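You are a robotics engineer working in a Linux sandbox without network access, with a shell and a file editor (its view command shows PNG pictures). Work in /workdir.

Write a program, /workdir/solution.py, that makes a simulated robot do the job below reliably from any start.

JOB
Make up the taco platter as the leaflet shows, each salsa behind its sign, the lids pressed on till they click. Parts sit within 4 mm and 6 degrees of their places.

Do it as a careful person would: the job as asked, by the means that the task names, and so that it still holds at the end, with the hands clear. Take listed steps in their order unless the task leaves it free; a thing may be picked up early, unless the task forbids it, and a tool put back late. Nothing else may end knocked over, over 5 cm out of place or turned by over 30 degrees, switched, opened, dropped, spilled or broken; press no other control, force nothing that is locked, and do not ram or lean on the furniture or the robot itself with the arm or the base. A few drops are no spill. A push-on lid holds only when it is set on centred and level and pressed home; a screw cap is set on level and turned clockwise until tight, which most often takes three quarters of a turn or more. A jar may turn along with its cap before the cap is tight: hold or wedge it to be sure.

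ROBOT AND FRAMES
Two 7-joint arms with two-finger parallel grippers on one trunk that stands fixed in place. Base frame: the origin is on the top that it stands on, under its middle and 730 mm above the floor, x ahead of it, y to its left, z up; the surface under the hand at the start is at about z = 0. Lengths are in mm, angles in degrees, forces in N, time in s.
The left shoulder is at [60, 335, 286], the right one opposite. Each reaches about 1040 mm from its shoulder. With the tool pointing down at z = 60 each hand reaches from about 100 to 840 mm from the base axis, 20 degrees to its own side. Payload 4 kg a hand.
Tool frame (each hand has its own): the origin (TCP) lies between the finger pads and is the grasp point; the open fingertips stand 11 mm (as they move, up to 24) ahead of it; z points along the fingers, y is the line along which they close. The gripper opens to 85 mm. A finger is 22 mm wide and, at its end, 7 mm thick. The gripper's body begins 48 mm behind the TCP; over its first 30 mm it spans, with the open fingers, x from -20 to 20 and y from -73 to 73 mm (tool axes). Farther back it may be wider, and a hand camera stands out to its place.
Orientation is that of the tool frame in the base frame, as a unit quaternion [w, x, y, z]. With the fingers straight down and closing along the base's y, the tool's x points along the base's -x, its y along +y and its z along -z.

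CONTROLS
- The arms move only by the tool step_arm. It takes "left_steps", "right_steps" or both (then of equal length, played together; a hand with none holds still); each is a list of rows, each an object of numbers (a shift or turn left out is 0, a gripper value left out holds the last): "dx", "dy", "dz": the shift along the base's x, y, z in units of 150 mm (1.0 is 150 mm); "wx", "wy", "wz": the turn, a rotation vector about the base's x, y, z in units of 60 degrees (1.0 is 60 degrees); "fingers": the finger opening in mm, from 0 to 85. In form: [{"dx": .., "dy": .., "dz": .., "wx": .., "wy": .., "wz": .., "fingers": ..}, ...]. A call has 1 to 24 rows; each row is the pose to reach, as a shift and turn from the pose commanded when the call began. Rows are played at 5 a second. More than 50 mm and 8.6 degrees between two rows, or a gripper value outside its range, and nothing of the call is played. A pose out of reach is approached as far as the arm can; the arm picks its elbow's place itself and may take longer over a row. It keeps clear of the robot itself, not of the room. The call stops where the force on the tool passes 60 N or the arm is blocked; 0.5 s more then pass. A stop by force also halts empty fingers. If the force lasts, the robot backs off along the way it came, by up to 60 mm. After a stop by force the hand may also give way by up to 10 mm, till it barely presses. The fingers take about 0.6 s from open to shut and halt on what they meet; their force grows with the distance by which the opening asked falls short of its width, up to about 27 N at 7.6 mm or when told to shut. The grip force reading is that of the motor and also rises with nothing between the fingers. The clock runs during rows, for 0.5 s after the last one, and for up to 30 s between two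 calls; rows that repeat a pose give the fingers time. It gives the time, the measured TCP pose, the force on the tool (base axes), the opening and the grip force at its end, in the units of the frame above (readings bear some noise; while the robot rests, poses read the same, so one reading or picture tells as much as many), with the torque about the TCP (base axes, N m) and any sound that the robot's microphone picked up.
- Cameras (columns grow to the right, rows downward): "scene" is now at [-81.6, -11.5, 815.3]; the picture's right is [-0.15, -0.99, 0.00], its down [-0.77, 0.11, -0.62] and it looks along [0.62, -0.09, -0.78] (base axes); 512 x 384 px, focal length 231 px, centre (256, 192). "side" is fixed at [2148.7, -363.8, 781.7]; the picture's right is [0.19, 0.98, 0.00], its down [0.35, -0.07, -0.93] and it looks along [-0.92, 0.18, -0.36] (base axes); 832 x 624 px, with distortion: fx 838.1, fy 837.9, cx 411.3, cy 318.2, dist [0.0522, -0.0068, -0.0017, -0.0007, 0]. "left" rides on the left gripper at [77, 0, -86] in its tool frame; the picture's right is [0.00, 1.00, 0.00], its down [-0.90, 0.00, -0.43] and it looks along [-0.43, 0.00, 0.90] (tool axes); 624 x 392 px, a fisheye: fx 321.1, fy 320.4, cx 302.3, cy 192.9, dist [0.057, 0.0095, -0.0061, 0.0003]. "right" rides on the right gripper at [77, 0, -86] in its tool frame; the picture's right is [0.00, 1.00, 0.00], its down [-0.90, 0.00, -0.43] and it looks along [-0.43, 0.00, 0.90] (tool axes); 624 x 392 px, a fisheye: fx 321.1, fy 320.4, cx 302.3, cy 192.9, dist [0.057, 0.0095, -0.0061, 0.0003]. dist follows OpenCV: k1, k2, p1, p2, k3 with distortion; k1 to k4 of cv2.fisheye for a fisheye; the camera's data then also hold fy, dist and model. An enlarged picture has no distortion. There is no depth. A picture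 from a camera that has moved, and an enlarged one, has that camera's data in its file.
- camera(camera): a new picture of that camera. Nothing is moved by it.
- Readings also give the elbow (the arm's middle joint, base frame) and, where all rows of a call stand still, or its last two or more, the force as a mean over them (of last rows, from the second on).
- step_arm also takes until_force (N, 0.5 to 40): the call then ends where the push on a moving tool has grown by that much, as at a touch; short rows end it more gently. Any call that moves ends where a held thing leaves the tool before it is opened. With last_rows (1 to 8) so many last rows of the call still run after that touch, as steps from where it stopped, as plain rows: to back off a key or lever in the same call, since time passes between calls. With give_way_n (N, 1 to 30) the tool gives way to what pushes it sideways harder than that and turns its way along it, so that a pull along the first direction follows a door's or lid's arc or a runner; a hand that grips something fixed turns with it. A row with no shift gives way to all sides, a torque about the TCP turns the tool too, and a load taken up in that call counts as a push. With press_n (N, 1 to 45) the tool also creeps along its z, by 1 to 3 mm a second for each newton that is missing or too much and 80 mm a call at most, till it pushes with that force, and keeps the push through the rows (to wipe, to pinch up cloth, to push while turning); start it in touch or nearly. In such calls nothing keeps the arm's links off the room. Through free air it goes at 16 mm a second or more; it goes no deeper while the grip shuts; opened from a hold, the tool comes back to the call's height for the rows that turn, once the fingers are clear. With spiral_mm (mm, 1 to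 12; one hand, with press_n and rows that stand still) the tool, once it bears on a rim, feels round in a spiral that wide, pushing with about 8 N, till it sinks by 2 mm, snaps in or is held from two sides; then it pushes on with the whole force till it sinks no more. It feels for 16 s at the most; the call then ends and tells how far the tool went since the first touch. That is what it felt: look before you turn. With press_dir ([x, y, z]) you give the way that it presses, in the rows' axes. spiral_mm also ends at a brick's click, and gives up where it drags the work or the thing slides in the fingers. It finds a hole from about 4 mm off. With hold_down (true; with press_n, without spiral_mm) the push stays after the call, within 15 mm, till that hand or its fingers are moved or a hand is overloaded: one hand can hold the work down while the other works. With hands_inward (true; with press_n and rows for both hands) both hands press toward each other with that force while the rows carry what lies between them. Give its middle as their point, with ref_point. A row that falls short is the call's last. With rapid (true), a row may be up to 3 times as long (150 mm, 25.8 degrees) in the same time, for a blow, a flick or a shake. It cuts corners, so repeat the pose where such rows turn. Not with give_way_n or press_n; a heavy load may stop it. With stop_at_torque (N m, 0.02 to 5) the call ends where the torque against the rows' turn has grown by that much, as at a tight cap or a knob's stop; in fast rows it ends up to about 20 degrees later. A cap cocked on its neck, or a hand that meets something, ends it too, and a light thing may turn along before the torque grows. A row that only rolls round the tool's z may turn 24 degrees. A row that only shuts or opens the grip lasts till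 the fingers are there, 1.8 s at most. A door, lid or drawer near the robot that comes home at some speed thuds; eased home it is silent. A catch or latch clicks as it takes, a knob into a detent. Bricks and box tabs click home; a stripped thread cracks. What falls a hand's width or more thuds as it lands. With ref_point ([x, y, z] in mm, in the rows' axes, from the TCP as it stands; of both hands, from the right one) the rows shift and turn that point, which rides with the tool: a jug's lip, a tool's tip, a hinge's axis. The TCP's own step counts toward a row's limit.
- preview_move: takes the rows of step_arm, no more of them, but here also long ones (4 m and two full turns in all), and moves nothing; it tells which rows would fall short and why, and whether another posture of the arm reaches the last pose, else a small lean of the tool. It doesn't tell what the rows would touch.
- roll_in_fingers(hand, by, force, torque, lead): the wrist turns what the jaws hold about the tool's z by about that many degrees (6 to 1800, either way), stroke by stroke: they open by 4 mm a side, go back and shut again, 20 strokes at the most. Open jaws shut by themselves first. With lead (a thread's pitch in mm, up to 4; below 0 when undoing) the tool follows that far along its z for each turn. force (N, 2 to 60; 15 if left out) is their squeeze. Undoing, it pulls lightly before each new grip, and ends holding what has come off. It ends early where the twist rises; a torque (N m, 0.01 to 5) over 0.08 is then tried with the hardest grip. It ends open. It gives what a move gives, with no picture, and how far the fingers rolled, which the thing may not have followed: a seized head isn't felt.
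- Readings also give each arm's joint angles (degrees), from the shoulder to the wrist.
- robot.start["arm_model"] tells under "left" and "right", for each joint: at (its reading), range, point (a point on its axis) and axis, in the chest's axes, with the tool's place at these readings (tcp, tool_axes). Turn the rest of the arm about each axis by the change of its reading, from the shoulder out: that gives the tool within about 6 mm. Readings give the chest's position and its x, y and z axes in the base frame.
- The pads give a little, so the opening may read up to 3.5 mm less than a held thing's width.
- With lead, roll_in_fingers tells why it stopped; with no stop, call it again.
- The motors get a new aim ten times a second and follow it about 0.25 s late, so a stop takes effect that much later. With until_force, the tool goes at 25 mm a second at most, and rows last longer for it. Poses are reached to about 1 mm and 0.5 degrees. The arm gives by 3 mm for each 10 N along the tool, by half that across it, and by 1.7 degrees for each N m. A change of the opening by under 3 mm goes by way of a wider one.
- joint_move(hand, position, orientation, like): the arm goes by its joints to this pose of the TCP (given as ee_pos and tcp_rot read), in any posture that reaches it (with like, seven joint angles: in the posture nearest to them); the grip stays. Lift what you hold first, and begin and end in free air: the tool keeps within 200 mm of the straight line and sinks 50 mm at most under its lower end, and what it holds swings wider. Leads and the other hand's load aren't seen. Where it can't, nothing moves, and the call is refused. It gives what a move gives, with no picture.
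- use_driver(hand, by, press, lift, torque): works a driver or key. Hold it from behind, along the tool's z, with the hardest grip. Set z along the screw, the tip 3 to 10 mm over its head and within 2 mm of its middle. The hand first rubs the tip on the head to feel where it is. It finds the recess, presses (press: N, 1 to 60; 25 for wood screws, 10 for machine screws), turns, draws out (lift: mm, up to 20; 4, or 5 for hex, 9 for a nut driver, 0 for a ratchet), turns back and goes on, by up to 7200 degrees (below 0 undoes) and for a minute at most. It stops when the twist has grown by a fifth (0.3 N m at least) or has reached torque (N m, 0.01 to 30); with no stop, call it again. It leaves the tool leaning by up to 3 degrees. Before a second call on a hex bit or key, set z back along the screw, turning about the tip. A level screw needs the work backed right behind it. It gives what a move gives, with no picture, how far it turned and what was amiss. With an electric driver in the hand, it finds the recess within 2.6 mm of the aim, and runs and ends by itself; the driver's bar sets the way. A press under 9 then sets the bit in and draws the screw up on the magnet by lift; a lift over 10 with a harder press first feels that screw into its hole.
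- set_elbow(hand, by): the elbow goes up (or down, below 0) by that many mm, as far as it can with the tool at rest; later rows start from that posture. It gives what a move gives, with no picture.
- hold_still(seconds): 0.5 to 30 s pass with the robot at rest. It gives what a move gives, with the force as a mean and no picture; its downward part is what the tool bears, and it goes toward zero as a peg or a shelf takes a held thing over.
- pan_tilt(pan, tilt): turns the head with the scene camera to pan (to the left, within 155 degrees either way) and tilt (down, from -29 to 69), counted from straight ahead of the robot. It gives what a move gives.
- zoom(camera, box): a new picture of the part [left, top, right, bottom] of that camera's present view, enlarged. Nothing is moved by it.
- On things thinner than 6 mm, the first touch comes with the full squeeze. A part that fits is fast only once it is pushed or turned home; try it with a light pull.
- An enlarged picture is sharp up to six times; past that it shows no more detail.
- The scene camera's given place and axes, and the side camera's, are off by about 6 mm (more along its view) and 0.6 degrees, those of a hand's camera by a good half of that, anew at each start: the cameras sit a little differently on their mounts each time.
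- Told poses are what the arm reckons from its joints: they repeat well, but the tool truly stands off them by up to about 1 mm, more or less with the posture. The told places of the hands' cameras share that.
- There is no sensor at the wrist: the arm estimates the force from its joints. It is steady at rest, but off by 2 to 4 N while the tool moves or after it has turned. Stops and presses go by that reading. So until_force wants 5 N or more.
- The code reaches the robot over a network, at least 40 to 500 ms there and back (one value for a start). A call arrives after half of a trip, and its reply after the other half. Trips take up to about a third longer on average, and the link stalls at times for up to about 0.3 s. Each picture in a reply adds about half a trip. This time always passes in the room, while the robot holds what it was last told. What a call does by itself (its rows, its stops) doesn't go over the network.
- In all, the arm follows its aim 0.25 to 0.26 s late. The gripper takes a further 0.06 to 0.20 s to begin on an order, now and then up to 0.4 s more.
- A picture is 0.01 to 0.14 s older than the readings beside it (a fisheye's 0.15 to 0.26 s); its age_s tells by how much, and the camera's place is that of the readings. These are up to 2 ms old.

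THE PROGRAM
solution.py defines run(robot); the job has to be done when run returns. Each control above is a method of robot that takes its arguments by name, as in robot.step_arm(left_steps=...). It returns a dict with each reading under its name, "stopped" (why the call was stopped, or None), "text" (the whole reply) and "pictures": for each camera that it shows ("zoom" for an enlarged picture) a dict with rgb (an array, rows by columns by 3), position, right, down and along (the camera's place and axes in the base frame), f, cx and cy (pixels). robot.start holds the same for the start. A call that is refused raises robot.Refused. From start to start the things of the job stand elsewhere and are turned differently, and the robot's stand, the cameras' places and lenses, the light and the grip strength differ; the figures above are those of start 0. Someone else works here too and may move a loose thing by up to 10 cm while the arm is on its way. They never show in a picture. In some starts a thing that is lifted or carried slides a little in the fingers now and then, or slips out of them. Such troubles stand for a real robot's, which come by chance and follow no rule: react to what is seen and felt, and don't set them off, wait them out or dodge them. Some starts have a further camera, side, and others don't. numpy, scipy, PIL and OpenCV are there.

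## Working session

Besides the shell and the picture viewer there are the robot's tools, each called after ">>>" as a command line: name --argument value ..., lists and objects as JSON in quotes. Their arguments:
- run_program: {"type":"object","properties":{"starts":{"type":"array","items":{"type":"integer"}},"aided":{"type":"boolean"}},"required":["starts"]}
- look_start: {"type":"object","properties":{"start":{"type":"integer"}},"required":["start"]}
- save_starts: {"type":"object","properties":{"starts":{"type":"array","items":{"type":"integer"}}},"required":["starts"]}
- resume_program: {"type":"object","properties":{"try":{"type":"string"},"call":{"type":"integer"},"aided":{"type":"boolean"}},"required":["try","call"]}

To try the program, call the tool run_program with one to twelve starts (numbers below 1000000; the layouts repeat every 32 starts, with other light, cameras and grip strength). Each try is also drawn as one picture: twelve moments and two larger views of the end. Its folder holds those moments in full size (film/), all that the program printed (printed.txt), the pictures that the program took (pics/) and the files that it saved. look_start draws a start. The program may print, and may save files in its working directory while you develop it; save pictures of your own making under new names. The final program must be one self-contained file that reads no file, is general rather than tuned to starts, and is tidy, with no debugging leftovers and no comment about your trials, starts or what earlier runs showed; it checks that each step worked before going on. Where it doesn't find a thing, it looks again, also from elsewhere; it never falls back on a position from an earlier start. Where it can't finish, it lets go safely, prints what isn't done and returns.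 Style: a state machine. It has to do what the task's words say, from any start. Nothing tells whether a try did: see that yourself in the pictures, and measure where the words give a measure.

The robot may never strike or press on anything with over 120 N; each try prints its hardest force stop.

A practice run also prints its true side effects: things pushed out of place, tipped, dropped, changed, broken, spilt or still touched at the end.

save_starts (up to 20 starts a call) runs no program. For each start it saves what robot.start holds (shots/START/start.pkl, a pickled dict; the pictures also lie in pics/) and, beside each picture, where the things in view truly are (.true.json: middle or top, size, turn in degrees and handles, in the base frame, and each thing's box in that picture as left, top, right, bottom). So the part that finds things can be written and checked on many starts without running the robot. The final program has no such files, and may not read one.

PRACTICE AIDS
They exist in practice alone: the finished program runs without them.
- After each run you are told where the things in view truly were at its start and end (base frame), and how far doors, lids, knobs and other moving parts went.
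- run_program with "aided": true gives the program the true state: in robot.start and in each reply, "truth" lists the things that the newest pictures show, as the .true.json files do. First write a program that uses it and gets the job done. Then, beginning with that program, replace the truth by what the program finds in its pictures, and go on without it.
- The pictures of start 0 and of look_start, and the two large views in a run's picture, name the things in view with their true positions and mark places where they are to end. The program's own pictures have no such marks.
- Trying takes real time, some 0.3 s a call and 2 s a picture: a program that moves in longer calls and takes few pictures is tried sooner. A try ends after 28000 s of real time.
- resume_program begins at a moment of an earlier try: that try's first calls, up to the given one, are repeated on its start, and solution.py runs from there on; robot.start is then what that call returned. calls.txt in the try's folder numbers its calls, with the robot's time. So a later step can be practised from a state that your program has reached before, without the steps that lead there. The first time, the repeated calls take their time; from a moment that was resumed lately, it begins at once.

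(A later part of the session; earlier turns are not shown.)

>>> run_program --starts '[130,133,136,137,138,139]' --aided true

```text
start 130: the program ran to its end; ended at 595 s after 328 calls; force stops 0; side effects: none; picture: runs/039_start130/film.png
truly, at the start (base frame, mm): serving board middle [565.0, -25.0, 28.0], turned 90.0 degrees; steel taco rack middle [317.0, -394.0, 27.0], turned 101.0 degrees; black salsa rail middle [380.0, -25.0, 19.0], turned 90.0 degrees; beef taco middle [604.0, -471.0, 38.0], turned -111.0 degrees; beef taco middle [605.0, -345.0, 38.0], turned 90.0 degrees; beef taco middle [605.0, -265.0, 38.0], turned 90.0 degrees; lime half middle [496.0, -480.0, 24.0], turned -159.0 degrees; lime half middle [468.0, -295.0, 24.0], turned -163.0 degrees; red salsa cup middle [555.0, 210.0, 33.0], turned 90.0 degrees; red salsa sign middle [550.0, 390.0, 34.0], turned 90.0 degrees; green salsa cup middle [603.0, 480.0, 21.0], turned -144.0 degrees; green salsa sign middle [400.0, 390.0, 34.0], turned 90.0 degrees; orange salsa cup middle [555.0, 298.0, 33.0], turned 90.0 degrees; orange salsa sign middle [625.0, 390.0, 34.0], turned 90.0 degrees; white salsa cup middle [348.0, 475.0, 21.0], turned 85.0 degrees; white salsa sign middle [475.0, 390.0, 34.0], turned 90.0 degrees
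truly, at the end (base frame, mm): serving board middle [565.0, -25.0, 28.0], turned 90.0 degrees; steel taco rack middle [517.0, -67.0, 44.0], turned 90.0 degrees; black salsa rail middle [618.0, -24.0, 35.0], turned 90.0 degrees; beef taco middle [588.0, -418.0, 40.0], turned -90.0 degrees; beef taco middle [516.0, -67.0, 57.0], turned 90.0 degrees; beef taco middle [517.0, -1.0, 57.0], turned 90.0 degrees; lime half middle [496.0, -480.0, 24.0], turned -159.0 degrees; lime half middle [468.0, -295.0, 24.0], turned -163.0 degrees; red salsa cup middle [555.0, 210.0, 33.0], turned 90.0 degrees; red salsa sign middle [550.0, 390.0, 34.0], turned 90.0 degrees; green salsa cup middle [603.0, 480.0, 21.0], turned -144.0 degrees; green salsa sign middle [400.0, 390.0, 34.0], turned 90.0 degrees; orange salsa cup middle [555.0, 298.0, 33.0], turned 90.0 degrees; orange salsa sign middle [625.0, 390.0, 34.0], turned 90.0 degrees; white salsa cup middle [348.0, 475.0, 21.0], turned 85.0 degrees; white salsa sign middle [475.0, 390.0, 34.0], turned 90.0 degrees
taco 3 @ 154: Setback in PUT: TEST DROP.
taco 3 @ 175: Setback in SEARCH: the taco is not in sight.
Second look: the taco is not seen where it was.
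taco 3 @ 196: Setback in SEARCH: the taco is not in sight.
taco 3 @ 213: Setback in SEARCH: the taco is not in sight.
taco 3 @ 231: Setback in SEARCH: the taco is not in sight.
taco 3 @ 250: Setback in SEARCH: the taco is not in sight.
Second look: the taco is not seen where it was.
taco 3 @ 271: Setback in SEARCH: the taco is not in sight.
taco 3 @ 288: Setback in SEARCH: the taco is not in sight.
Second look: the taco is not seen where it was.
taco 3 @ 309: Setback in SEARCH: the taco is not in sight.
taco 3 @ 326: Setback in SEARCH: the taco is not in sight.
Not done: taco 3, lime 1, lime 2, red cup, green cup, orange cup, white cup, lid of the red cup, lid of the green cup, lid of the orange cup, lid of the white cup, red sign, green sign, orange sign, white sign.
t 595 calls 328 cpu 101 real 877 MB 350

start 133: the program ran to its end; ended at 1005 s after 526 calls; force stops 0; side effects: none; picture: runs/039_start133/film.png
truly, at the start (base frame, mm): serving board middle [573.0, -16.0, 28.0], turned 90.0 degrees; steel taco rack middle [295.0, -305.0, 25.0], turned -170.0 degrees; black salsa rail middle [388.0, -17.0, 19.0], turned 90.0 degrees; beef taco middle [615.0, -416.0, 38.0], turned 90.0 degrees; beef taco middle [614.0, -336.0, 38.0], turned 90.0 degrees; beef taco middle [614.0, -256.0, 38.0], turned 90.0 degrees; lime half middle [505.0, -506.0, 12.0], turned -63.0 degrees; lime half middle [589.0, -496.0, 12.0], turned -56.0 degrees; red salsa cup middle [562.0, 219.0, 33.0], turned 90.0 degrees; red salsa sign middle [556.0, 399.0, 34.0], turned 90.0 degrees; green salsa cup middle [647.0, 219.0, 33.0], turned 90.0 degrees; green salsa sign middle [406.0, 398.0, 34.0], turned 90.0 degrees; orange salsa cup middle [567.0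, 327.0, 33.0], turned 170.0 degrees; orange salsa sign middle [631.0, 399.0, 34.0], turned 90.0 degrees; white salsa cup middle [454.0, 476.0, 21.0], turned -113.0 degrees; white salsa sign middle [481.0, 398.0, 34.0], turned 90.0 degrees
truly, at the end (base frame, mm): serving board middle [573.0, -16.0, 28.0], turned 90.0 degrees; steel taco rack middle [525.0, -58.0, 44.0], turned -90.0 degrees; black salsa rail middle [625.0, -17.0, 35.0], turned 91.0 degrees; beef taco middle [582.0, -292.0, 36.0], turned 91.0 degrees; beef taco middle [524.0, 8.0, 57.0], turned 90.0 degrees; beef taco middle [589.0, -215.0, 34.0], turned 93.0 degrees; lime half middle [505.0, -506.0, 12.0], turned -63.0 degrees; lime half middle [589.0, -496.0, 12.0], turned -56.0 degrees; red salsa cup middle [562.0, 219.0, 33.0], turned 90.0 degrees; red salsa sign middle [556.0, 399.0, 34.0], turned 90.0 degrees; green salsa cup middle [647.0, 219.0, 33.0], turned 90.0 degrees; green salsa sign middle [406.0, 398.0, 34.0], turned 90.0 degrees; orange salsa cup middle [567.0, 327.0, 33.0], turned 170.0 degrees; orange salsa sign middle [631.0, 399.0, 34.0], turned 90.0 degrees; white salsa cup middle [454.0, 476.0, 21.0], turned -113.0 degrees; white salsa sign middle [481.0, 398.0, 34.0], turned 90.0 degrees
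rack @ 46: Setback in CHOOSE: no hand can bring the rack to its place.
rack @ 60: Setback in CHOOSE: no hand can bring the rack to its place.
rack @ 72: Setback in APPROACH: the rack cannot be gripped as planned.
rack @ 92: Setback in PUT: TEST DROP.
rail @ 131: Setback in PUT: TEST DROP.
rail @ 150: Setback in SEARCH: the rail is not in sight.
rail @ 166: Setback in SEARCH: the rail is not in sight.
rail @ 182: Setback in SEARCH: the rail is not in sight.
taco 1 @ 238: Setback in PUT: TEST DROP.
The taco is off its place and is set anew.
taco 2 @ 299: Setback in PUT: the right arm was stopped (stopped in row 9 (right hand): the held thing left the tool; the commanded pose is now the measured one).
taco 2 @ 324: Setback in CHOOSE: no hand can bring the taco to its place.
taco 2 @ 356: Setback in APPROACH: the taco is not seen where it was.
taco 2 @ 380: Setback in SEARCH: the taco is not in sight.
Second look: the taco is not seen where it was.
taco 2 @ 398: Setback in SEARCH: the taco is not in sight.
taco 2 @ 423: Setback in APPROACH: the taco is not seen where it was.
Second look: the taco is not seen where it was.
taco 2 @ 451: Setback in TAKE: the fingers met something at the taco.
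Second look: the taco is not seen where it was.
Second look: the taco is not seen where it was.
Second look: the taco is not seen where it was.
Second look: the taco is not seen where it was.
taco 2 @ 481: Setback in SEARCH: the taco is not in sight.
Second look: the taco is not seen where it was.
Second look: the taco is not seen where it was.
taco 2 @ 501: Setback in SEARCH: the taco is not in sight.
Second look: the taco is not seen where it was.
taco 2 @ 523: Setback in APPROACH: the taco is not seen where it was.
Not done: taco 2, taco 3, lime 1, lime 2, red cup, green cup, orange cup, white cup, lid of the red cup, lid of the green cup, lid of the orange cup, lid of the white cup, red sign, green sign, orange sign, white sign.
t 1005 calls 526 cpu 207 real 1669 MB 348

start 136: the program ran to its end; ended at 1049 s after 624 calls; force stops 0; side effects: none; picture: runs/039_start136/film.png
truly, at the start (base frame, mm): serving board middle [565.0, -25.0, 28.0], turned 90.0 degrees; steel taco rack middle [356.0, -441.0, 28.0], turned -66.0 degrees; black salsa rail middle [380.0, -25.0, 19.0], turned 90.0 degrees; beef taco middle [605.0, -425.0, 38.0], turned 90.0 degrees; beef taco middle [605.0, -345.0, 38.0], turned 90.0 degrees; beef taco middle [605.0, -265.0, 38.0], turned 90.0 degrees; lime half middle [487.0, -361.0, 24.0], turned 7.0 degrees; lime half middle [598.0, -517.0, 12.0], turned 160.0 degrees; red salsa cup middle [508.0, 483.0, 21.0], turned -126.0 degrees; red salsa sign middle [550.0, 390.0, 34.0], turned 90.0 degrees; green salsa cup middle [682.0, 389.0, 33.0], turned 88.0 degrees; green salsa sign middle [400.0, 390.0, 34.0], turned 90.0 degrees; orange salsa cup middle [361.0, 467.0, 21.0], turned 106.0 degrees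; orange salsa sign middle [625.0, 390.0, 34.0], turned 90.0 degrees; white salsa cup middle [622.0, 203.0, 33.0], turned 13.0 degrees; white salsa sign middle [475.0, 390.0, 34.0], turned 90.0 degrees
truly, at the end (base frame, mm): serving board middle [565.0, -25.0, 28.0], turned 90.0 degrees; steel taco rack middle [517.0, -67.0, 44.0], turned -90.0 degrees; black salsa rail middle [617.0, -25.0, 35.0], turned 90.0 degrees; beef taco middle [516.0, -133.0, 57.0], turned 90.0 degrees; beef taco middle [518.0, -67.0, 57.0], turned 91.0 degrees; beef taco middle [518.0, -1.0, 57.0], turned 90.0 degrees; lime half middle [547.0, 103.0, 40.0], turned 58.0 degrees; lime half middle [484.0, 104.0, 40.0], turned 130.0 degrees; red salsa cup middle [619.0, -136.0, 49.0], turned 99.0 degrees; red salsa sign middle [665.0, -136.0, 50.0], turned 90.0 degrees; green salsa cup middle [617.0, -61.0, 49.0], turned -14.0 degrees; green salsa sign middle [663.0, -62.0, 50.0], turned -90.0 degrees; orange salsa cup middle [618.0, 13.0, 49.0], turned 104.0 degrees; orange salsa sign middle [665.0, 12.0, 50.0], turned 90.0 degrees; white salsa cup middle [618.0, 86.0, 49.0], turned -2.0 degrees; white salsa sign middle [664.0, 86.0, 50.0], turned 90.0 degrees
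taco 2 @ 124: Setback in TAKE: TEST DROP.
lime 1 @ 188: Setback in TAKE: TEST DROP.
green cup @ 271: Setback in PUT: TEST DROP.
orange cup @ 311: Setback in PUT: TEST DROP.
lid of the red cup @ 375: Setback in PUT: TEST DROP.
The red sign is off its place and is set anew.
The red sign is off its place and is set anew.
The orange sign is off its place and is set anew.
The platter is made up.
t 1048 calls 624 cpu 106 real 1844 MB 348

start 137: the program ran to its end; ended at 751 s after 433 calls; force stops 0; side effects: none; picture: runs/039_start137/film.png
truly, at the start (base frame, mm): serving board middle [615.0, -25.0, 28.0], turned 90.0 degrees; steel taco rack middle [344.0, -376.0, 25.0], turned 125.0 degrees; black salsa rail middle [430.0, -25.0, 19.0], turned 90.0 degrees; beef taco middle [655.0, -425.0, 38.0], turned 90.0 degrees; beef taco middle [655.0, -345.0, 38.0], turned 90.0 degrees; beef taco middle [655.0, -265.0, 38.0], turned 90.0 degrees; lime half middle [528.0, -444.0, 24.0], turned 3.0 degrees; lime half middle [544.0, -254.0, 24.0], turned -156.0 degrees; red salsa cup middle [605.0, 210.0, 33.0], turned 90.0 degrees; red salsa sign middle [600.0, 390.0, 34.0], turned 90.0 degrees; green salsa cup middle [690.0, 210.0, 33.0], turned 90.0 degrees; green salsa sign middle [450.0, 390.0, 34.0], turned 90.0 degrees; orange salsa cup middle [528.0, 464.0, 21.0], turned 159.0 degrees; orange salsa sign middle [675.0, 390.0, 34.0], turned 90.0 degrees; white salsa cup middle [678.0, 487.0, 21.0], turned 67.0 degrees; white salsa sign middle [525.0, 390.0, 34.0], turned 90.0 degrees
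truly, at the end (base frame, mm): serving board middle [615.0, -25.0, 28.0], turned 90.0 degrees; steel taco rack middle [567.0, -67.0, 44.0], turned 90.0 degrees; black salsa rail middle [667.0, -25.0, 35.0], turned 90.0 degrees; beef taco middle [566.0, -134.0, 57.0], turned 90.0 degrees; beef taco middle [566.0, -68.0, 57.0], turned 90.0 degrees; beef taco middle [566.0, -1.0, 57.0], turned 90.0 degrees; lime half middle [535.0, 103.0, 40.0], turned 63.0 degrees; lime half middle [596.0, 105.0, 40.0], turned -177.0 degrees; red salsa cup middle [666.0, 85.0, 57.0], turned 53.0 degrees; red salsa sign middle [600.0, 390.0, 34.0], turned 90.0 degrees; green salsa cup middle [690.0, 210.0, 33.0], turned 90.0 degrees; green salsa sign middle [450.0, 390.0, 34.0], turned 90.0 degrees; orange salsa cup middle [528.0, 464.0, 21.0], turned 159.0 degrees; orange salsa sign middle [675.0, 390.0, 34.0], turned 90.0 degrees; white salsa cup middle [678.0, 487.0, 21.0], turned 67.0 degrees; white salsa sign middle [525.0, 390.0, 34.0], turned 90.0 degrees
rail @ 76: Setback in TAKE: TEST DROP.
lime 1 @ 183: Setback in PUT: TEST DROP.
red cup @ 252: Setback in PUT: TEST DROP.
Second look: the red cup is not seen where it was.
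Second look: the red cup is not seen where it was.
red cup @ 278: Setback in SEARCH: the red cup is not in sight.
Second look: the red cup is not seen where it was.
red cup @ 299: Setback in SEARCH: the red cup is not in sight.
red cup @ 317: Setback in SEARCH: the red cup is not in sight.
red cup @ 335: Setback in SEARCH: the red cup is not in sight.
Second look: the red cup is not seen where it was.
red cup @ 355: Setback in SEARCH: the red cup is not in sight.
red cup @ 373: Setback in SEARCH: the red cup is not in sight.
Second look: the red cup is not seen where it was.
red cup @ 393: Setback in SEARCH: the red cup is not in sight.
Second look: the red cup is not seen where it was.
red cup @ 413: Setback in SEARCH: the red cup is not in sight.
red cup @ 431: Setback in SEARCH: the red cup is not in sight.
Not done: red cup, green cup, orange cup, white cup, lid of the red cup, lid of the green cup, lid of the orange cup, lid of the white cup, red sign, green sign, orange sign, white sign.
t 751 calls 433 cpu 85 real 1157 MB 348

start 138: the program ran to its end; ended at 652 s after 358 calls; force stops 0; side effects: none; picture: runs/039_start138/film.png
truly, at the start (base frame, mm): serving board middle [565.0, -75.0, 28.0], turned 90.0 degrees; steel taco rack middle [333.0, -430.0, 28.0], turned -122.0 degrees; black salsa rail middle [380.0, -75.0, 19.0], turned 90.0 degrees; beef taco middle [605.0, -475.0, 38.0], turned 90.0 degrees; beef taco middle [605.0, -395.0, 38.0], turned 90.0 degrees; beef taco middle [605.0, -315.0, 38.0], turned 90.0 degrees; lime half middle [487.0, -553.0, 14.0], turned -15.0 degrees; lime half middle [484.0, -297.0, 24.0], turned -24.0 degrees; red salsa cup middle [293.0, 182.0, 21.0], turned -110.0 degrees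; red salsa sign middle [550.0, 340.0, 34.0], turned 90.0 degrees; green salsa cup middle [678.0, 199.0, 33.0], turned 129.0 degrees; green salsa sign middle [400.0, 340.0, 34.0], turned 90.0 degrees; orange salsa cup middle [451.0, 438.0, 21.0], turned -179.0 degrees; orange salsa sign middle [625.0, 340.0, 34.0], turned 90.0 degrees; white salsa cup middle [681.0, 421.0, 21.0], turned -105.0 degrees; white salsa sign middle [475.0, 340.0, 34.0], turned 90.0 degrees
truly, at the end (base frame, mm): serving board middle [565.0, -75.0, 28.0], turned 90.0 degrees; steel taco rack middle [517.0, -116.0, 44.0], turned -90.0 degrees; black salsa rail middle [618.0, -75.0, 35.0], turned 90.0 degrees; beef taco middle [517.0, -183.0, 57.0], turned 90.0 degrees; beef taco middle [517.0, -116.0, 57.0], turned 90.0 degrees; beef taco middle [516.0, -50.0, 57.0], turned 90.0 degrees; lime half middle [403.0, -100.0, 24.0], turned -112.0 degrees; lime half middle [546.0, 52.0, 40.0], turned 19.0 degrees; red salsa cup middle [293.0, 182.0, 21.0], turned -110.0 degrees; red salsa sign middle [550.0, 340.0, 34.0], turned 90.0 degrees; green salsa cup middle [678.0, 199.0, 33.0], turned 129.0 degrees; green salsa sign middle [400.0, 340.0, 34.0], turned 90.0 degrees; orange salsa cup middle [451.0, 438.0, 21.0], turned -179.0 degrees; orange salsa sign middle [625.0, 340.0, 34.0], turned 90.0 degrees; white salsa cup middle [681.0, 421.0, 21.0], turned -105.0 degrees; white salsa sign middle [475.0, 340.0, 34.0], turned 90.0 degrees
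lime 1 @ 167: Setback in PUT: TEST DROP.
lime 2 @ 187: Setback in PUT: TEST DROP.
lime 2 @ 210: Setback in SEARCH: the lime is not in sight.
lime 2 @ 228: Setback in SEARCH: the lime is not in sight.
lime 2 @ 246: Setback in SEARCH: the lime is not in sight.
lime 2 @ 264: Setback in SEARCH: the lime is not in sight.
lime 2 @ 283: Setback in SEARCH: the lime is not in sight.
lime 2 @ 301: Setback in SEARCH: the lime is not in sight.
lime 2 @ 320: Setback in SEARCH: the lime is not in sight.
lime 2 @ 338: Setback in SEARCH: the lime is not in sight.
lime 2 @ 356: Setback in SEARCH: the lime is not in sight.
Not done: lime 2, red cup, green cup, orange cup, white cup, lid of the red cup, lid of the green cup, lid of the orange cup, lid of the white cup, red sign, green sign, orange sign, white sign.
t 652 calls 358 cpu 80 real 973 MB 348

start 139: the program ran to its end; ended at 1342 s after 778 calls; force stops 0; side effects: none; picture: runs/039_start139/film.png
truly, at the start (base frame, mm): serving board middle [565.0, -25.0, 28.0], turned 90.0 degrees; steel taco rack middle [287.0, -375.0, 25.0], turned 142.0 degrees; black salsa rail middle [380.0, -25.0, 19.0], turned 90.0 degrees; beef taco middle [605.0, -425.0, 38.0], turned 90.0 degrees; beef taco middle [605.0, -345.0, 38.0], turned 90.0 degrees; beef taco middle [605.0, -265.0, 38.0], turned 90.0 degrees; lime half middle [526.0, -501.0, 15.0], turned 170.0 degrees; lime half middle [488.0, -298.0, 24.0], turned -78.0 degrees; red salsa cup middle [555.0, 210.0, 33.0], turned 90.0 degrees; red salsa sign middle [550.0, 390.0, 34.0], turned 90.0 degrees; green salsa cup middle [640.0, 210.0, 33.0], turned 90.0 degrees; green salsa sign middle [400.0, 390.0, 34.0], turned 90.0 degrees; orange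 salsa cup middle [635.0, 298.0, 33.0], turned 92.0 degrees; orange salsa sign middle [625.0, 390.0, 34.0], turned 90.0 degrees; white salsa cup middle [681.0, 458.0, 21.0], turned 162.0 degrees; white salsa sign middle [475.0, 390.0, 34.0], turned 90.0 degrees
truly, at the end (base frame, mm): serving board middle [565.0, -25.0, 28.0], turned 90.0 degrees; steel taco rack middle [517.0, -66.0, 44.0], turned -90.0 degrees; black salsa rail middle [618.0, -25.0, 35.0], turned 90.0 degrees; beef taco middle [517.0, -133.0, 57.0], turned 90.0 degrees; beef taco middle [517.0, -67.0, 57.0], turned 90.0 degrees; beef taco middle [516.0, 0.0, 57.0], turned 91.0 degrees; lime half middle [487.0, 105.0, 40.0], turned 49.0 degrees; lime half middle [547.0, 102.0, 40.0], turned -143.0 degrees; red salsa cup middle [618.0, -135.0, 58.0], turned 159.0 degrees; red salsa sign middle [550.0, 390.0, 34.0], turned 90.0 degrees; green salsa cup middle [613.0, -65.0, 57.0], turned 150.0 degrees; green salsa sign middle [400.0, 390.0, 34.0], turned 90.0 degrees; orange salsa cup middle [616.0, 12.0, 49.0], turned 55.0 degrees; orange salsa sign middle [625.0, 390.0, 34.0], turned 90.0 degrees; white salsa cup middle [618.0, 87.0, 49.0], turned 114.0 degrees; white salsa sign middle [475.0, 390.0, 34.0], turned 90.0 degrees
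rack @ 63: Setback in PUT: TEST DROP.
taco 2 @ 143: Setback in TAKE: the right arm was stopped (stopped in row 9 (right hand): the held thing left the tool; the commanded pose is now the measured one).
The taco is off its place and is set anew.
taco 2 @ 185: Setback in TAKE: TEST DROP.
lime 1 @ 251: Setback in PUT: TEST DROP.
white cup @ 373: Setback in PUT: TEST DROP.
lid of the red cup @ 411: Setback in TAKE: TEST DROP.
lid of the green cup @ 450: Setback in PUT: TEST DROP.
lid of the green cup @ 468: Setback in PUT: the right arm fell short.
Setback while setting the lid down: the right arm fell short.
Second look: the lid is not seen where it was.
lid of the orange cup @ 521: Setback in PUT: TEST DROP.
Second look: the lid is not seen where it was.
lid of the orange cup @ 547: Setback in PUT: the right arm fell short.
Setback while setting the lid down: the right arm fell short.
Second look: the lid is not seen where it was.
lid of the white cup @ 630: Setback in SEARCH: the lid is not in sight.
lid of the white cup @ 646: Setback in SEARCH: the lid is not in sight.
lid of the white cup @ 662: Setback in SEARCH: the lid is not in sight.
lid of the white cup @ 678: Setback in SEARCH: the lid is not in sight.
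lid of the white cup @ 694: Setback in SEARCH: the lid is not in sight.
lid of the white cup @ 712: Setback in SEARCH: the lid is not in sight.
lid of the white cup @ 728: Setback in SEARCH: the lid is not in sight.
lid of the white cup @ 744: Setback in SEARCH: the lid is not in sight.
lid of the white cup @ 760: Setback in SEARCH: the lid is not in sight.
lid of the white cup @ 776: Setback in SEARCH: the lid is not in sight.
Not done: lid of the white cup, red sign, green sign, orange sign, white sign.
t 1342 calls 778 cpu 147 real 2356 MB 351
```

```bash
cd /workdir && ls && wc -l src/* && cat build.py && ls runs | tail -20
```

```text
build.py
c1.py
c2.py
c3.py
c4.py
cmp.py
devlib.py
devworld.py
e1.py
e2.py
e3.py
ed1.py
ed2.py
ed3.py
edit.py
final_034.py
g1.py
g2.py
g3.py
g4.py
g5.py
g6.py
g7.py
geofit.py
harness.py
l1.py
l2.py
l3.py
lk.py
m1.py
m2.py
mem.py
montage.py
p1.py
p2.py
p3.py
par_board.pkl
pics
probe_lib.py
runs
s1.py
s2.py
s3.py
s4.py
s5.py
sh.py
shots
solution.py
src
src_021
src_023
src_029
src_033
src_034
st1.py
st2.py
st3.py
start0
t_cal.py
t_drop.py
t_fine.py
t_jm.py
t_job.py
t_job2.py
t_lid.py
t_place.py
t_rel.py
t_roll.py
t_settle.py
t_stop.py
t_survey.py
v1.py
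view
w1.py
    94 src/a_geom.py
   410 src/b_vision.py
   350 src/c_parts.py
   269 src/d_arm.py
   327 src/e_world.py
   152 src/f_survey.py
   210 src/g_grips.py
   267 src/h_porter.py
   262 src/i_job.py
  2341 total
import sys,glob
mods=sys.argv[1:] or sorted(glob.glob('src/[a-z]_*.py'))
out=''.join(open(f).read() for f in sorted(glob.glob('src/[a-z]_*.py')))
for f in sys.argv[1:]: out+='\n\n'+open(f).read()
open('solution.py','w').write(out)
compile(out,'solution.py','exec'); print(len(out.splitlines()),'lines')
036_start127
036_start145
037_start113
037_start116
037_start120
037_start123
037_start72
037_start73
038_start66
038_start69
038_start75
038_start84
038_start86
038_start89
039_start130
039_start133
039_start136
039_start137
039_start138
039_start139
```

```bash
cd /workdir && cat src/a_geom.py src/b_vision.py
```

```text
import collections
import contextlib
import copy
import enum
import functools
import heapq
import itertools

import cv2
import numpy as np
from scipy.optimize import linear_sum_assignment
from scipy.spatial import ConvexHull, QhullError
from scipy.spatial.transform import Rotation

X, Y, Z = np.eye(3)


# ---------------------------------------------------------------- rigid frames

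def frame(position=(0, 0, 0), rotation=None):
    matrix = np.eye(4)
    matrix[:3, 3] = position
    if rotation is not None:
        matrix[:3, :3] = rotation
    return matrix


def turn(axis, degrees):
    return Rotation.from_rotvec(np.asarray(axis, float) * degrees, degrees=True).as_matrix()


def turn_between(a, b):
    """The smallest rotation that takes direction a to direction b."""
    return turn(unit(np.cross(unit(a), unit(b))), angle_between(a, b))


def nudge(six):
    """A frame from a shift in mm and a rotation vector in degrees."""
    return frame(six[:3], turn(six[3:6], 1.0))


def rotation_vector(rotation):
    return Rotation.from_matrix(rotation).as_rotvec(degrees=True)


def step_between(a, b):
    """The shift and the turn, along the base's axes, that take one frame to another."""
    return np.r_[b[:3, 3] - a[:3, 3], rotation_vector(b[:3, :3] @ a[:3, :3].T)]


def stepped(matrix, step):
    return frame(matrix[:3, 3] + step[:3], turn(step[3:], 1.0) @ matrix[:3, :3])


def inverse(matrix):
    rotation = matrix[:3, :3].T
    return frame(-rotation @ matrix[:3, 3], rotation)


def carry(matrix, points):
    return np.asarray(points, float) @ matrix[:3, :3].T + matrix[:3, 3]


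def shifted(matrix, shift):
    return frame(matrix[:3, 3] + shift, matrix[:3, :3])


def unit(vector):
    vector = np.asarray(vector, float)
    return vector / (np.linalg.norm(vector, axis=-1, keepdims=True) + 1e-12)


def azimuth(vector):
    return float(np.degrees(np.arctan2(vector[1], vector[0])))


def angle_between(a, b):
    return float(np.degrees(np.arccos(np.clip(unit(a) @ unit(b), -1, 1))))


def angle_apart(a, b):
    return float(np.linalg.norm(rotation_vector(a[:3, :3] @ b[:3, :3].T)))


def wrapped(degrees, period=360.0):
    return (degrees + period / 2) % period - period / 2


def spin(degrees):
    return frame(rotation=turn(Z, degrees))


def heading(degrees):
    return turn(Z, degrees) @ X


# ---------------------------------------------------------------- pictures and edge models

class Shot:
    """One picture with its camera. `mount` corrects the camera's told place."""

    def __init__(self, picture, mount=None, gains=1.0):
        self.rgb = np.asarray(picture["rgb"], np.float32) * np.float32(gains)
        self.ceiling = 240 * np.float32(gains)
        axes = np.column_stack([picture["right"], picture["down"], picture["along"]])
        self.told = frame(picture["position"], Rotation.from_matrix(axes).as_matrix())
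        self.mount = np.eye(4) if mount is None else mount
        self.focal = np.array([picture["f"], picture.get("fy", picture["f"])], float)
        self.centre = np.array([picture["cx"], picture["cy"]], float) - 0.5
        self.fisheye = np.array(picture["dist"], float) if picture.get("model") == "fisheye" else None
        self.size = np.array(self.rgb.shape[1::-1])
        self.blinds = []
        self._blurred = {}

    @property
    def camera(self):
        return self.told @ self.mount

    def pixels(self, local):
        """Pixels of points given in the camera's own frame."""
        if self.fisheye is None:
            flat = local[..., :2] / np.maximum(local[..., 2:], 1.0)
        else:
            radius = np.hypot(local[..., 0], local[..., 1]) + 1e-9
            theta = np.arctan2(radius, local[..., 2])
            theta = theta * np.polyval(np.r_[self.fisheye[::-1], 1.0], np.minimum(theta, 1.3) ** 2)
            flat = local[..., :2] * (theta / radius)[..., None]
        return flat * self.focal + self.centre

    def project(self, points):
        return self.pixels(carry(inverse(self.camera), points))

    def rays(self, pixels):
        flat = (np.asarray(pixels, float) - self.centre) / self.focal
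        if self.fisheye is not None:
            bent = np.linalg.norm(flat, axis=-1, keepdims=True) + 1e-9
            theta = bent
            for _ in range(6):
                theta = bent / np.polyval(np.r_[self.fisheye[::-1], 1.0], theta ** 2)
            flat = flat * np.tan(theta) / bent
        local = np.concatenate([flat, np.ones_like(flat[..., :1])], -1)
        return unit(local) @ self.camera[:3, :3].T

    def on_level(self, pixels, height):
        rays, eye = self.rays(pixels), self.camera[:3, 3]
        return eye + rays * ((height - eye[2]) / np.minimum(rays[..., 2:], -1e-3))

    def burnt(self, rgb):
        """Which of the picture's colours have a channel at the camera's limit."""
        return np.any(rgb >= self.ceiling, axis=-1)

    def holds(self, pixels, margin=3):
        return np.all((pixels >= margin) & (pixels <= self.size - 1 - margin), axis=-1)

    def sample(self, pixels, blur=0.0):
        blur = 0.0 if blur < 0.5 else 2.0 ** (round(2 * np.log2(blur)) / 2)
        if blur not in self._blurred:
            self._blurred[blur] = cv2.GaussianBlur(self.rgb, (0, 0), blur) if blur else self.rgb
        grid = np.asarray(pixels, np.float32).reshape(len(pixels), -1, 2)
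        colours = cv2.remap(self._blurred[blur], grid, None, cv2.INTER_LINEAR, borderMode=cv2.BORDER_REPLICATE)
        return colours.reshape(pixels.shape[:-1] + (3,))


def hidden_by(planes, eye, points, slack=0.3):
    """Which points lie behind a convex solid, given as outward planes, as seen from the eye."""
    at_eye = planes[:, :3] @ eye + planes[:, 3] + slack
    slope = (points - eye) @ planes[:, :3].T
    crossing = -at_eye / np.where(np.abs(slope) < 1e-9, 1e-9, slope)
    enter = np.where(slope < 0, crossing, 0.0).max(axis=1)
    leave = np.where(slope >= 0, crossing, 1.0).min(axis=1)
    return enter < leave


def hull_planes(points):
    return np.unique(ConvexHull(points).equations.round(5), axis=0)


EITHER, BOTH, ONE = range(3)
ARM_PLAY = 0.9


class Outline:
    """Points on the edges of a rigid thing, each with the two faces that meet there.

    A `tint` is a colour weighting that is greater on the `inward` side of the edge; without one any
    contrast counts. An edge shows while EITHER face is toward the eye, or as its `rule` says: while
    BOTH are, or just ONE as on a silhouette. It can be counted on only while the line of sight is at
    least `faint` degrees off the thing's z.
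    """
    FIELDS = ("point", "along", "face_a", "face_b", "inward", "tint", "rule", "faint")

    def __init__(self):
        for name in self.FIELDS:
            setattr(self, name, np.zeros((0, 3)))
        self.solids, self.patches, self.origin = [], [], np.eye(4)

    def add(self, point, along, face_a=Z, face_b=None, inward=0.0, tint=0.0, rule=EITHER, faint=0.0):
        face_b = face_a if face_b is None else face_b
        for name, value in zip(self.FIELDS, (point, unit(along), face_a, face_b, inward, tint, rule, faint)):
            setattr(self, name, np.vstack([getattr(self, name), np.broadcast_to(value, np.shape(point))]))

    def line(self, start, end, count, *faces, **looks):
        start, end = np.array(start, float), np.array(end, float)
        steps = (np.arange(count)[:, None] + 0.75) / (count + 0.5)
        self.add(start + steps * (end - start), end - start, *faces, **looks)

    def circle(self, centre, radius, count, face=Z, wall=None, inward=(-1, 0), **looks):
        """A level circle; `wall`, the normal of the second face at it, and `inward` are (radial, upward)."""
        out = spokes(count)
        wall = None if wall is None else wall[0] * out + wall[1] * Z
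        self.add(centre + radius * out, np.cross(Z, out), face, wall, inward[0] * out + inward[1] * Z, **looks)

    def lathe(self, profile, centre=(0, 0, 0), sides=48, **looks):
        """The silhouette of a body of revolution; the profile runs upward as (radius, height)."""
        out, half = spokes(sides), 180.0 / sides
        for (r0, z0), (r1, z1) in zip(profile, profile[1:]):
            normal = unit((z1 - z0) * out - (r1 - r0) * Z)
            self.add(centre + (r0 + r1) / 2 * out + (z0 + z1) / 2 * Z, (r1 - r0) * out + (z1 - z0) * Z,
                     normal @ turn(Z, half), normal @ turn(Z, -half), inward=-normal, rule=ONE, **looks)

    def solid(self, corners):
        self.solids.append(hull_planes(np.array(corners, float)))

    def patch(self, points, face, colour):
        """Points of a face that should show in the named colour: the shorter its normal, the more squarely it must be seen.

        A normal of zero shows from all sides.
        """
        self.patches.append((np.array(points, float), np.array(face, float), colour))

    def coloured(self, eye):
        """The points of each patch that face an eye given in the thing's own frame, with their colour."""
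        return [(points[unit(eye - points) @ face >= 0.15 * face.any()], colour) for points, face, colour in self.patches]

    def move(self, matrix):
        self.point, self.origin = carry(matrix, self.point), matrix
        for name in ("along", "face_a", "face_b", "inward"):
            setattr(self, name, getattr(self, name) @ matrix[:3, :3].T)
        self.solids = [planes @ inverse(matrix) for planes in self.solids]
        self.patches = [(carry(matrix, points), matrix[:3, :3] @ face, colour) for points, face, colour in self.patches]

    def squashed(self, factor):
        """The same outline, narrower along y."""
        shape = copy.copy(self)
        shape.point = self.point * (1, factor, 1)
        return shape

    def distinct(self, eye, index):
        return abs(unit(eye - self.origin[:3, 3]) @ self.origin[:3, 2]) <= np.cos(np.radians(self.faint[index, 0]))

    def showing(self, eye):
        """Indices of the edge points that face an eye given in the thing's own frame."""
        sight = unit(eye - self.point)
        a, b = np.sum(sight * self.face_a, 1), np.sum(sight * self.face_b, 1)
        shown = np.choose(self.rule[:, 0].astype(int), (np.maximum(a, b) > 0.08, np.minimum(a, b) > 0, a * b < 0))
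        shown &= np.abs(np.sum(sight * self.along, 1)) < 0.96
        index = np.flatnonzero(shown)
        for planes in self.solids:
            index = index[~hidden_by(planes, eye, self.point[index])]
        return index


def spokes(count):
    angles = (np.arange(count) + 0.5) * 2 * np.pi / count
    return np.column_stack([np.cos(angles), np.sin(angles), np.zeros(count)])


def find_edges(shot, outline, pose, reach):
    """Looks across each visible edge point, `reach` mm either way, for the edge in the picture.

    Returns the points' indices, the pixels found, the normals scaled from pixels to mm, and the
    contrast at each.
    """
    camera = shot.camera
    index = outline.showing(carry(inverse(pose), camera[:3, 3]))
    world = carry(pose, outline.point[index])
    keep = unblocked(shot, world)
    index, world = index[keep], world[keep]
    if len(index) == 0:
        return index, np.zeros((0, 2)), np.zeros((0, 2)), np.zeros(0)
    rotation = pose[:3, :3].T
    pixels = shot.project(world)
    tangent = unit(shot.project(world + 0.1 * outline.along[index] @ rotation) - pixels)
    normal = tangent @ np.array([[0, 1.0], [-1.0, 0]])
    inward = shot.project(world + 0.1 * outline.inward[index] @ rotation) - pixels
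    normal *= np.where(np.sum(inward * normal, 1) < 0, -1.0, 1.0)[:, None]
    across = unit(np.cross(world - camera[:3, 3], outline.along[index] @ rotation))
    scale = np.abs(np.sum((shot.project(world + 0.1 * across) - pixels) * normal, 1)) * 10 + 1e-3
    step = max(0.7, reach * np.median(scale) / 12)
    offsets = np.arange(-15, 16) * step
    grid = (pixels[:, None, None] + offsets[:, None, None] * normal[:, None, None]
            + np.arange(-2, 3)[:, None] * max(step, 1.3) * tangent[:, None, None])
    profile = shot.sample(grid, max(0.6 * step, 0.7)).mean(axis=2)
    lag = 2 if step < 1.0 else 1
    slope = (profile[:, 2 + lag:29 + lag] - profile[:, 2 - lag:29 - lag]) * (3.0 / (2 * lag * min(step, 1.5)))
    tint = outline.tint[index]
    contrast = np.where(np.any(tint != 0, axis=1)[:, None], np.einsum("nlc,nc->nl", slope, tint),
                        np.linalg.norm(slope, axis=2) / np.sqrt(3))
    middle = contrast[:, 1:-1]
    peak = (middle >= contrast[:, :-2]) & (middle > contrast[:, 2:]) & (middle > 0)
    distance = offsets[3:-3] / np.maximum(reach * scale, 2.5)[:, None]
    merit = np.sqrt(np.maximum(middle, 0)) * peak * np.exp(-distance ** 2)
    best = np.argmax(merit, axis=1) + 1
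    rows = np.arange(len(index))
    before, at, after = (contrast[rows, best + k] for k in (-1, 0, 1))
    fraction = np.clip(0.5 * (after - before) / np.maximum(2 * at - before - after, 1e-6), -0.5, 0.5)
    found = pixels + normal * (offsets[best + 2] + fraction * step)[:, None]
    return index, found, normal / scale[:, None], np.where(merit.max(axis=1) > 0, at, 0.0)


def unblocked(shot, points):
    """Which points of the room are inside the picture and not behind anything known."""
    free = shot.holds(shot.project(points), 5)
    for planes in shot.blinds:
        free &= ~hidden_by(planes, shot.camera[:3, 3], points)
    return free


def fit(outline, shots, start, spread, reaches, axes=np.eye(3), mount_spread=()):
    """Refines a pose until the outline lies on the pictures' edges.

    `spread` is how far it may stray from `start`: three shifts and three turns along `axes`. With a
    `mount_spread` the camera mount that the shots share is refined as well. The arm stands a little
    off its reading in each posture, so all shots but the last may see the thing slightly shifted.
    """
    sigma = np.array([*spread, *mount_spread] + [ARM_PLAY] * 2 * (len(shots) - 1), float)
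    first_mount, first_play = shots[0].mount.copy(), 6 + len(mount_spread)

    def poses_of(values):
        pose = frame(start[:3, 3] + axes @ values[:3], turn(axes @ values[3:6], 1.0) @ start[:3, :3])
        return [shifted(pose, (x, y, 0)) for x, y in values[first_play:].reshape(-1, 2)] + [pose]

    def mount_of(values):
        return first_mount @ nudge(values[6:12])

    def gaps(values, matches):
        parts = []
        for shot, pose, (index, found, normal, _) in zip(shots, poses_of(values), matches):
            camera = shot.told @ mount_of(values) if mount_spread else shot.camera
            parts.append(np.sum((shot.pixels(carry(inverse(camera) @ pose, outline.point[index])) - found) * normal, 1))
        return np.concatenate(parts)

    values = np.zeros(len(sigma))
    for reach in reaches:
        matches = [find_edges(shot, outline, pose, reach) for shot, pose in zip(shots, poses_of(values))]
        contrast = np.concatenate([match[3] for match in matches])
        if len(contrast) < 8:
            break
        gap = gaps(values, matches)
        slopes = np.column_stack([(gaps(values + 0.02 * unit_step, matches) - gap) / 0.02
                                  for unit_step in np.eye(len(sigma))])
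        cut = max(0.3, 0.4 * reach)
        change = np.zeros(len(sigma))
        for round_ in range(7):
            wide = cut * (2.0 if round_ < 2 else 1.0)
            weight = contrast ** 2 / (contrast ** 2 + 64) / (1 + ((gap + slopes @ change) / wide) ** 2) ** 2
            weight /= (2 * cut) ** 2
            change = -np.linalg.solve(slopes.T @ (slopes * weight[:, None]) + np.diag(sigma ** -2),
                                      slopes.T @ (weight * gap) + values / sigma ** 2)
        values = values + change
        if mount_spread:
            shots[0].mount[:] = mount_of(values)
    return poses_of(values)[-1]


def edge_support(outline, shots, pose):
    """The share of the visible edge points that lie on an edge in the pictures, and their number.

    Edges of each direction weigh about the same, so that one long line does not make a match.
    Overexposed faces bleed over their edges, which are therefore allowed more play.
    """
    hits, weights = [], []
    poses = [fit(outline, [shot], pose, (ARM_PLAY, ARM_PLAY, 0.01, 0.01, 0.01, 0.01), (3, 2, 1.2)) for shot in shots[:-1]] + [pose]
    for shot, pose in zip(shots, poses):
        matches = find_edges(shot, outline, pose, 1.5)
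        sure = outline.distinct(carry(inverse(pose), shot.camera[:3, 3]), matches[0])
        index, found, normal, contrast = (part[sure] for part in matches)
        gap = np.abs(np.sum((shot.project(carry(pose, outline.point[index])) - found) * normal, 1))
        tolerance = np.maximum(0.6, 1.1 * np.linalg.norm(normal, axis=1))
        if len(index):
            beside = found[:, None] + unit(normal)[:, None] * np.array([[-3.0], [3.0]])
            tolerance *= 1 + 0.7 * shot.burnt(shot.sample(beside)).any(axis=1)
        hits.extend(np.exp(-(gap / tolerance) ** 4) * contrast ** 2 / (contrast ** 2 + 36))
        weights.extend(1 / (8 + ((unit(normal) @ unit(normal).T) ** 8).sum(1)))
    return (float(np.average(hits, weights=weights)) if hits else 0.0), len(hits)


# Each colour as boxes of hue (degrees), saturation and value, with the mat's grey at 0.5.
COLOURS = {
    "red": [((-25, 13), (0.25, 1), (0.1, 3)), ((-25, 10), (0.14, 1), (0.7, 3))],
    "orange": [((17, 42), (0.6, 1), (0.3, 3)), ((22, 38), (0.38, 1), (0.62, 3)), ((15, 34), (0.2, 1), (0.8, 3))],
    "green": [((77, 130), (0.25, 1), (0.1, 3)), ((77, 130), (0.15, 1), (0.65, 3))],
    "white": [((-180, 180), (0, 0.22), (0.58, 3))],
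    "glare": [((-180, 180), (0, 0.2), (0.8, 3))],
    "pale": [((-180, 180), (0, 0.3), (0.25, 3))],
    "black": [((-180, 180), (0, 0.3), (0, 0.42))],
    "wood": [((10, 32), (0.2, 0.8), (0.2, 0.85))],
    "lime": [((56, 77), (0.25, 0.75), (0.35, 3))],
    "shell": [((28, 60), (0.14, 0.6), (0.25, 3))],
    "filling": [((-20, 125), (0.25, 1), (0, 3))],
}


def has_colour(rgb, name):
    hsv = cv2.cvtColor(np.float32(rgb).reshape(1, -1, 3) / 255, cv2.COLOR_RGB2HSV)[0]
    hsv[:, 0] = wrapped(hsv[:, 0])
    inside = [np.all((hsv >= low) & (hsv <= high), axis=1) for low, high in np.array(COLOURS[name]).transpose(0, 2, 1)]
    return np.any(inside, axis=0).reshape(np.shape(rgb)[:-1])


def colour_support(outline, shots, pose):
    """The share of the visible patch points that have their colour, glare counting little; 1 where none shows."""
    hits, weights = [], []
    for shot in shots:
        for points, colour in outline.coloured(carry(inverse(pose), shot.camera[:3, 3])):
            world = carry(pose, points)
            world = world[unblocked(shot, world)] if len(world) else world
            if len(world):
                rgb = shot.sample(shot.project(world), 1.0)
                hit = has_colour(rgb, colour)
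                hits.extend(hit)
                weights.extend(np.where(~hit & (has_colour(rgb, "glare") | shot.burnt(rgb)), 0.15, 1.0))
    return float(np.average(hits, weights=weights)) if hits else 1.0


class Plan:
    """A picture redrawn from straight above on a level, for searching it with an outline."""
    CELL = 3
    BINS = 16

    def __init__(self, shot, centre, half, level):
        self.shot, self.low, self.level, self.eye = shot, centre[:2] - half, level, shot.camera[:3, 3]
        self.cells = np.ceil(np.full(2, 2.0) * half / self.CELL).astype(int)
        x, y = np.meshgrid(*(self.low[k] + np.arange(self.cells[k] * self.CELL) - 1 for k in (0, 1)), indexing="ij")
        pixels = shot.project(np.stack([x, y, np.full_like(x, level)], -1))
        fineness = shot.focal[0] / (self.eye[2] - level)
        self.rgb = cv2.GaussianBlur(shot.sample(pixels, 0.4 * fineness), (0, 0), 0.8)
        self.seen = shot.holds(pixels)
        self._strength = {}

    def strength(self, tint):
        """For each direction of an edge's normal, how clearly each cell holds such an edge."""
        if tint not in self._strength:
            grey = self.rgb @ np.float32(tint if any(tint) else (1 / 3, 1 / 3, 1 / 3))
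            gx, gy = (cv2.Sobel(grey, cv2.CV_32F, k, 1 - k) / 8 for k in (0, 1))
            size = np.hypot(gx, gy) + 1e-6
            weight = self.seen * size / (size + 3.0)
            maps = []
            for direction in spokes(self.BINS) @ turn(Z, 180 / self.BINS):
                match = (gx * np.float32(direction[0]) + gy * np.float32(direction[1])) / size
                maps.append(self.pooled(cv2.pow(np.maximum(match, 0) if any(tint) else np.abs(match), 8) * weight))
            maps = np.array(maps)
            self._strength[tint] = maps - 0.6 * np.roll(maps, self.BINS // 4, axis=0)
        return self._strength[tint]

    def pooled(self, fine):
        return cv2.resize(cv2.dilate(np.float32(fine), np.ones((4, 4), np.uint8)), tuple(self.cells[::-1]),
                          interpolation=cv2.INTER_AREA)

    def evidence(self, cue, point, pad, maps):
        """For each cell, how well a cue shows at a point offset from it: a colour's name, or (tint, direction)."""
        rise = 8 * round(point[2] / 8)
        if cue in COLOURS and cue not in maps:
            maps[cue] = self.pooled(has_colour(self.rgb, cue) & self.seen)
        if (cue, rise) not in maps:
            flat = maps[cue] if cue in COLOURS else self.strength(cue[0])[cue[1]]
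            scale = (self.eye[2] - self.level) / (self.eye[2] - self.level - rise)
            nadir = ((self.eye[:2] - self.low) / self.CELL)[::-1]
            warp = np.column_stack([scale * np.eye(2), nadir * (1 - scale) - pad * scale])
            maps[cue, rise] = cv2.warpAffine(flat, warp, tuple(self.cells[::-1] + 2 * pad),
                                             flags=cv2.INTER_LINEAR | cv2.WARP_INVERSE_MAP)
        i, j = np.round(point[:2] / self.CELL).astype(int) + pad
        return maps[cue, rise][i:i + self.cells[0], j:j + self.cells[1]]

    def scores(self, outline, attitudes):
        """For each cell, the best score of an outline there and the attitude that has it."""
        pad = int(np.linalg.norm(outline.point, axis=1).max() / self.CELL) + 12
        best, choice, maps = np.full(self.cells, -1.0, np.float32), np.zeros(self.cells, int), {}
        for number, attitude in enumerate(attitudes):
            eye = carry(inverse(attitude), 2000 * Z)
            index = outline.showing(eye)
            index = index[outline.distinct(eye, index)]
            index = index[np.linspace(0, len(index) - 1, min(len(index), 110)).astype(int)]
            normals = np.cross(Z, outline.along[index] @ attitude[:3, :3].T)
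            normals[np.sum(normals * (outline.inward[index] @ attitude[:3, :3].T), 1) < 0] *= -1
            bins = np.round(np.arctan2(normals[:, 1], normals[:, 0]) * self.BINS / (2 * np.pi)).astype(int) % self.BINS
            edges = list(zip(zip(map(tuple, outline.tint[index]), bins), carry(attitude, outline.point[index])))
            colours = [(colour, point) for points, colour in outline.coloured(eye) for point in carry(attitude, points)]
            total = sum(self.evidence(cue, point, pad, maps) for cue, point in edges) / len(edges)
            if colours:
                total *= 0.2 + 0.8 * sum(self.evidence(cue, point, pad, maps) for cue, point in colours) / len(colours)
            choice[total > best] = number
            best = np.maximum(best, total)
        return best, choice

    def search(self, outline, attitudes, apart):
        """Yields (score, shot, pose) for the likeliest places of an outline in attitudes that rest on z = 0."""
        best, choice = self.scores(outline, attitudes)
        least = max(0.06, 0.3 * best.max())
        while best.max() > least:
            cell = np.array(np.unravel_index(np.argmax(best), best.shape))
            place = np.r_[self.low + cell * self.CELL, self.level]
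            yield best.max(), self.shot, shifted(attitudes[choice[tuple(cell)]], place)
            cv2.circle(best, (int(cell[1]), int(cell[0])), int(apart / self.CELL), -1.0, -1)
```

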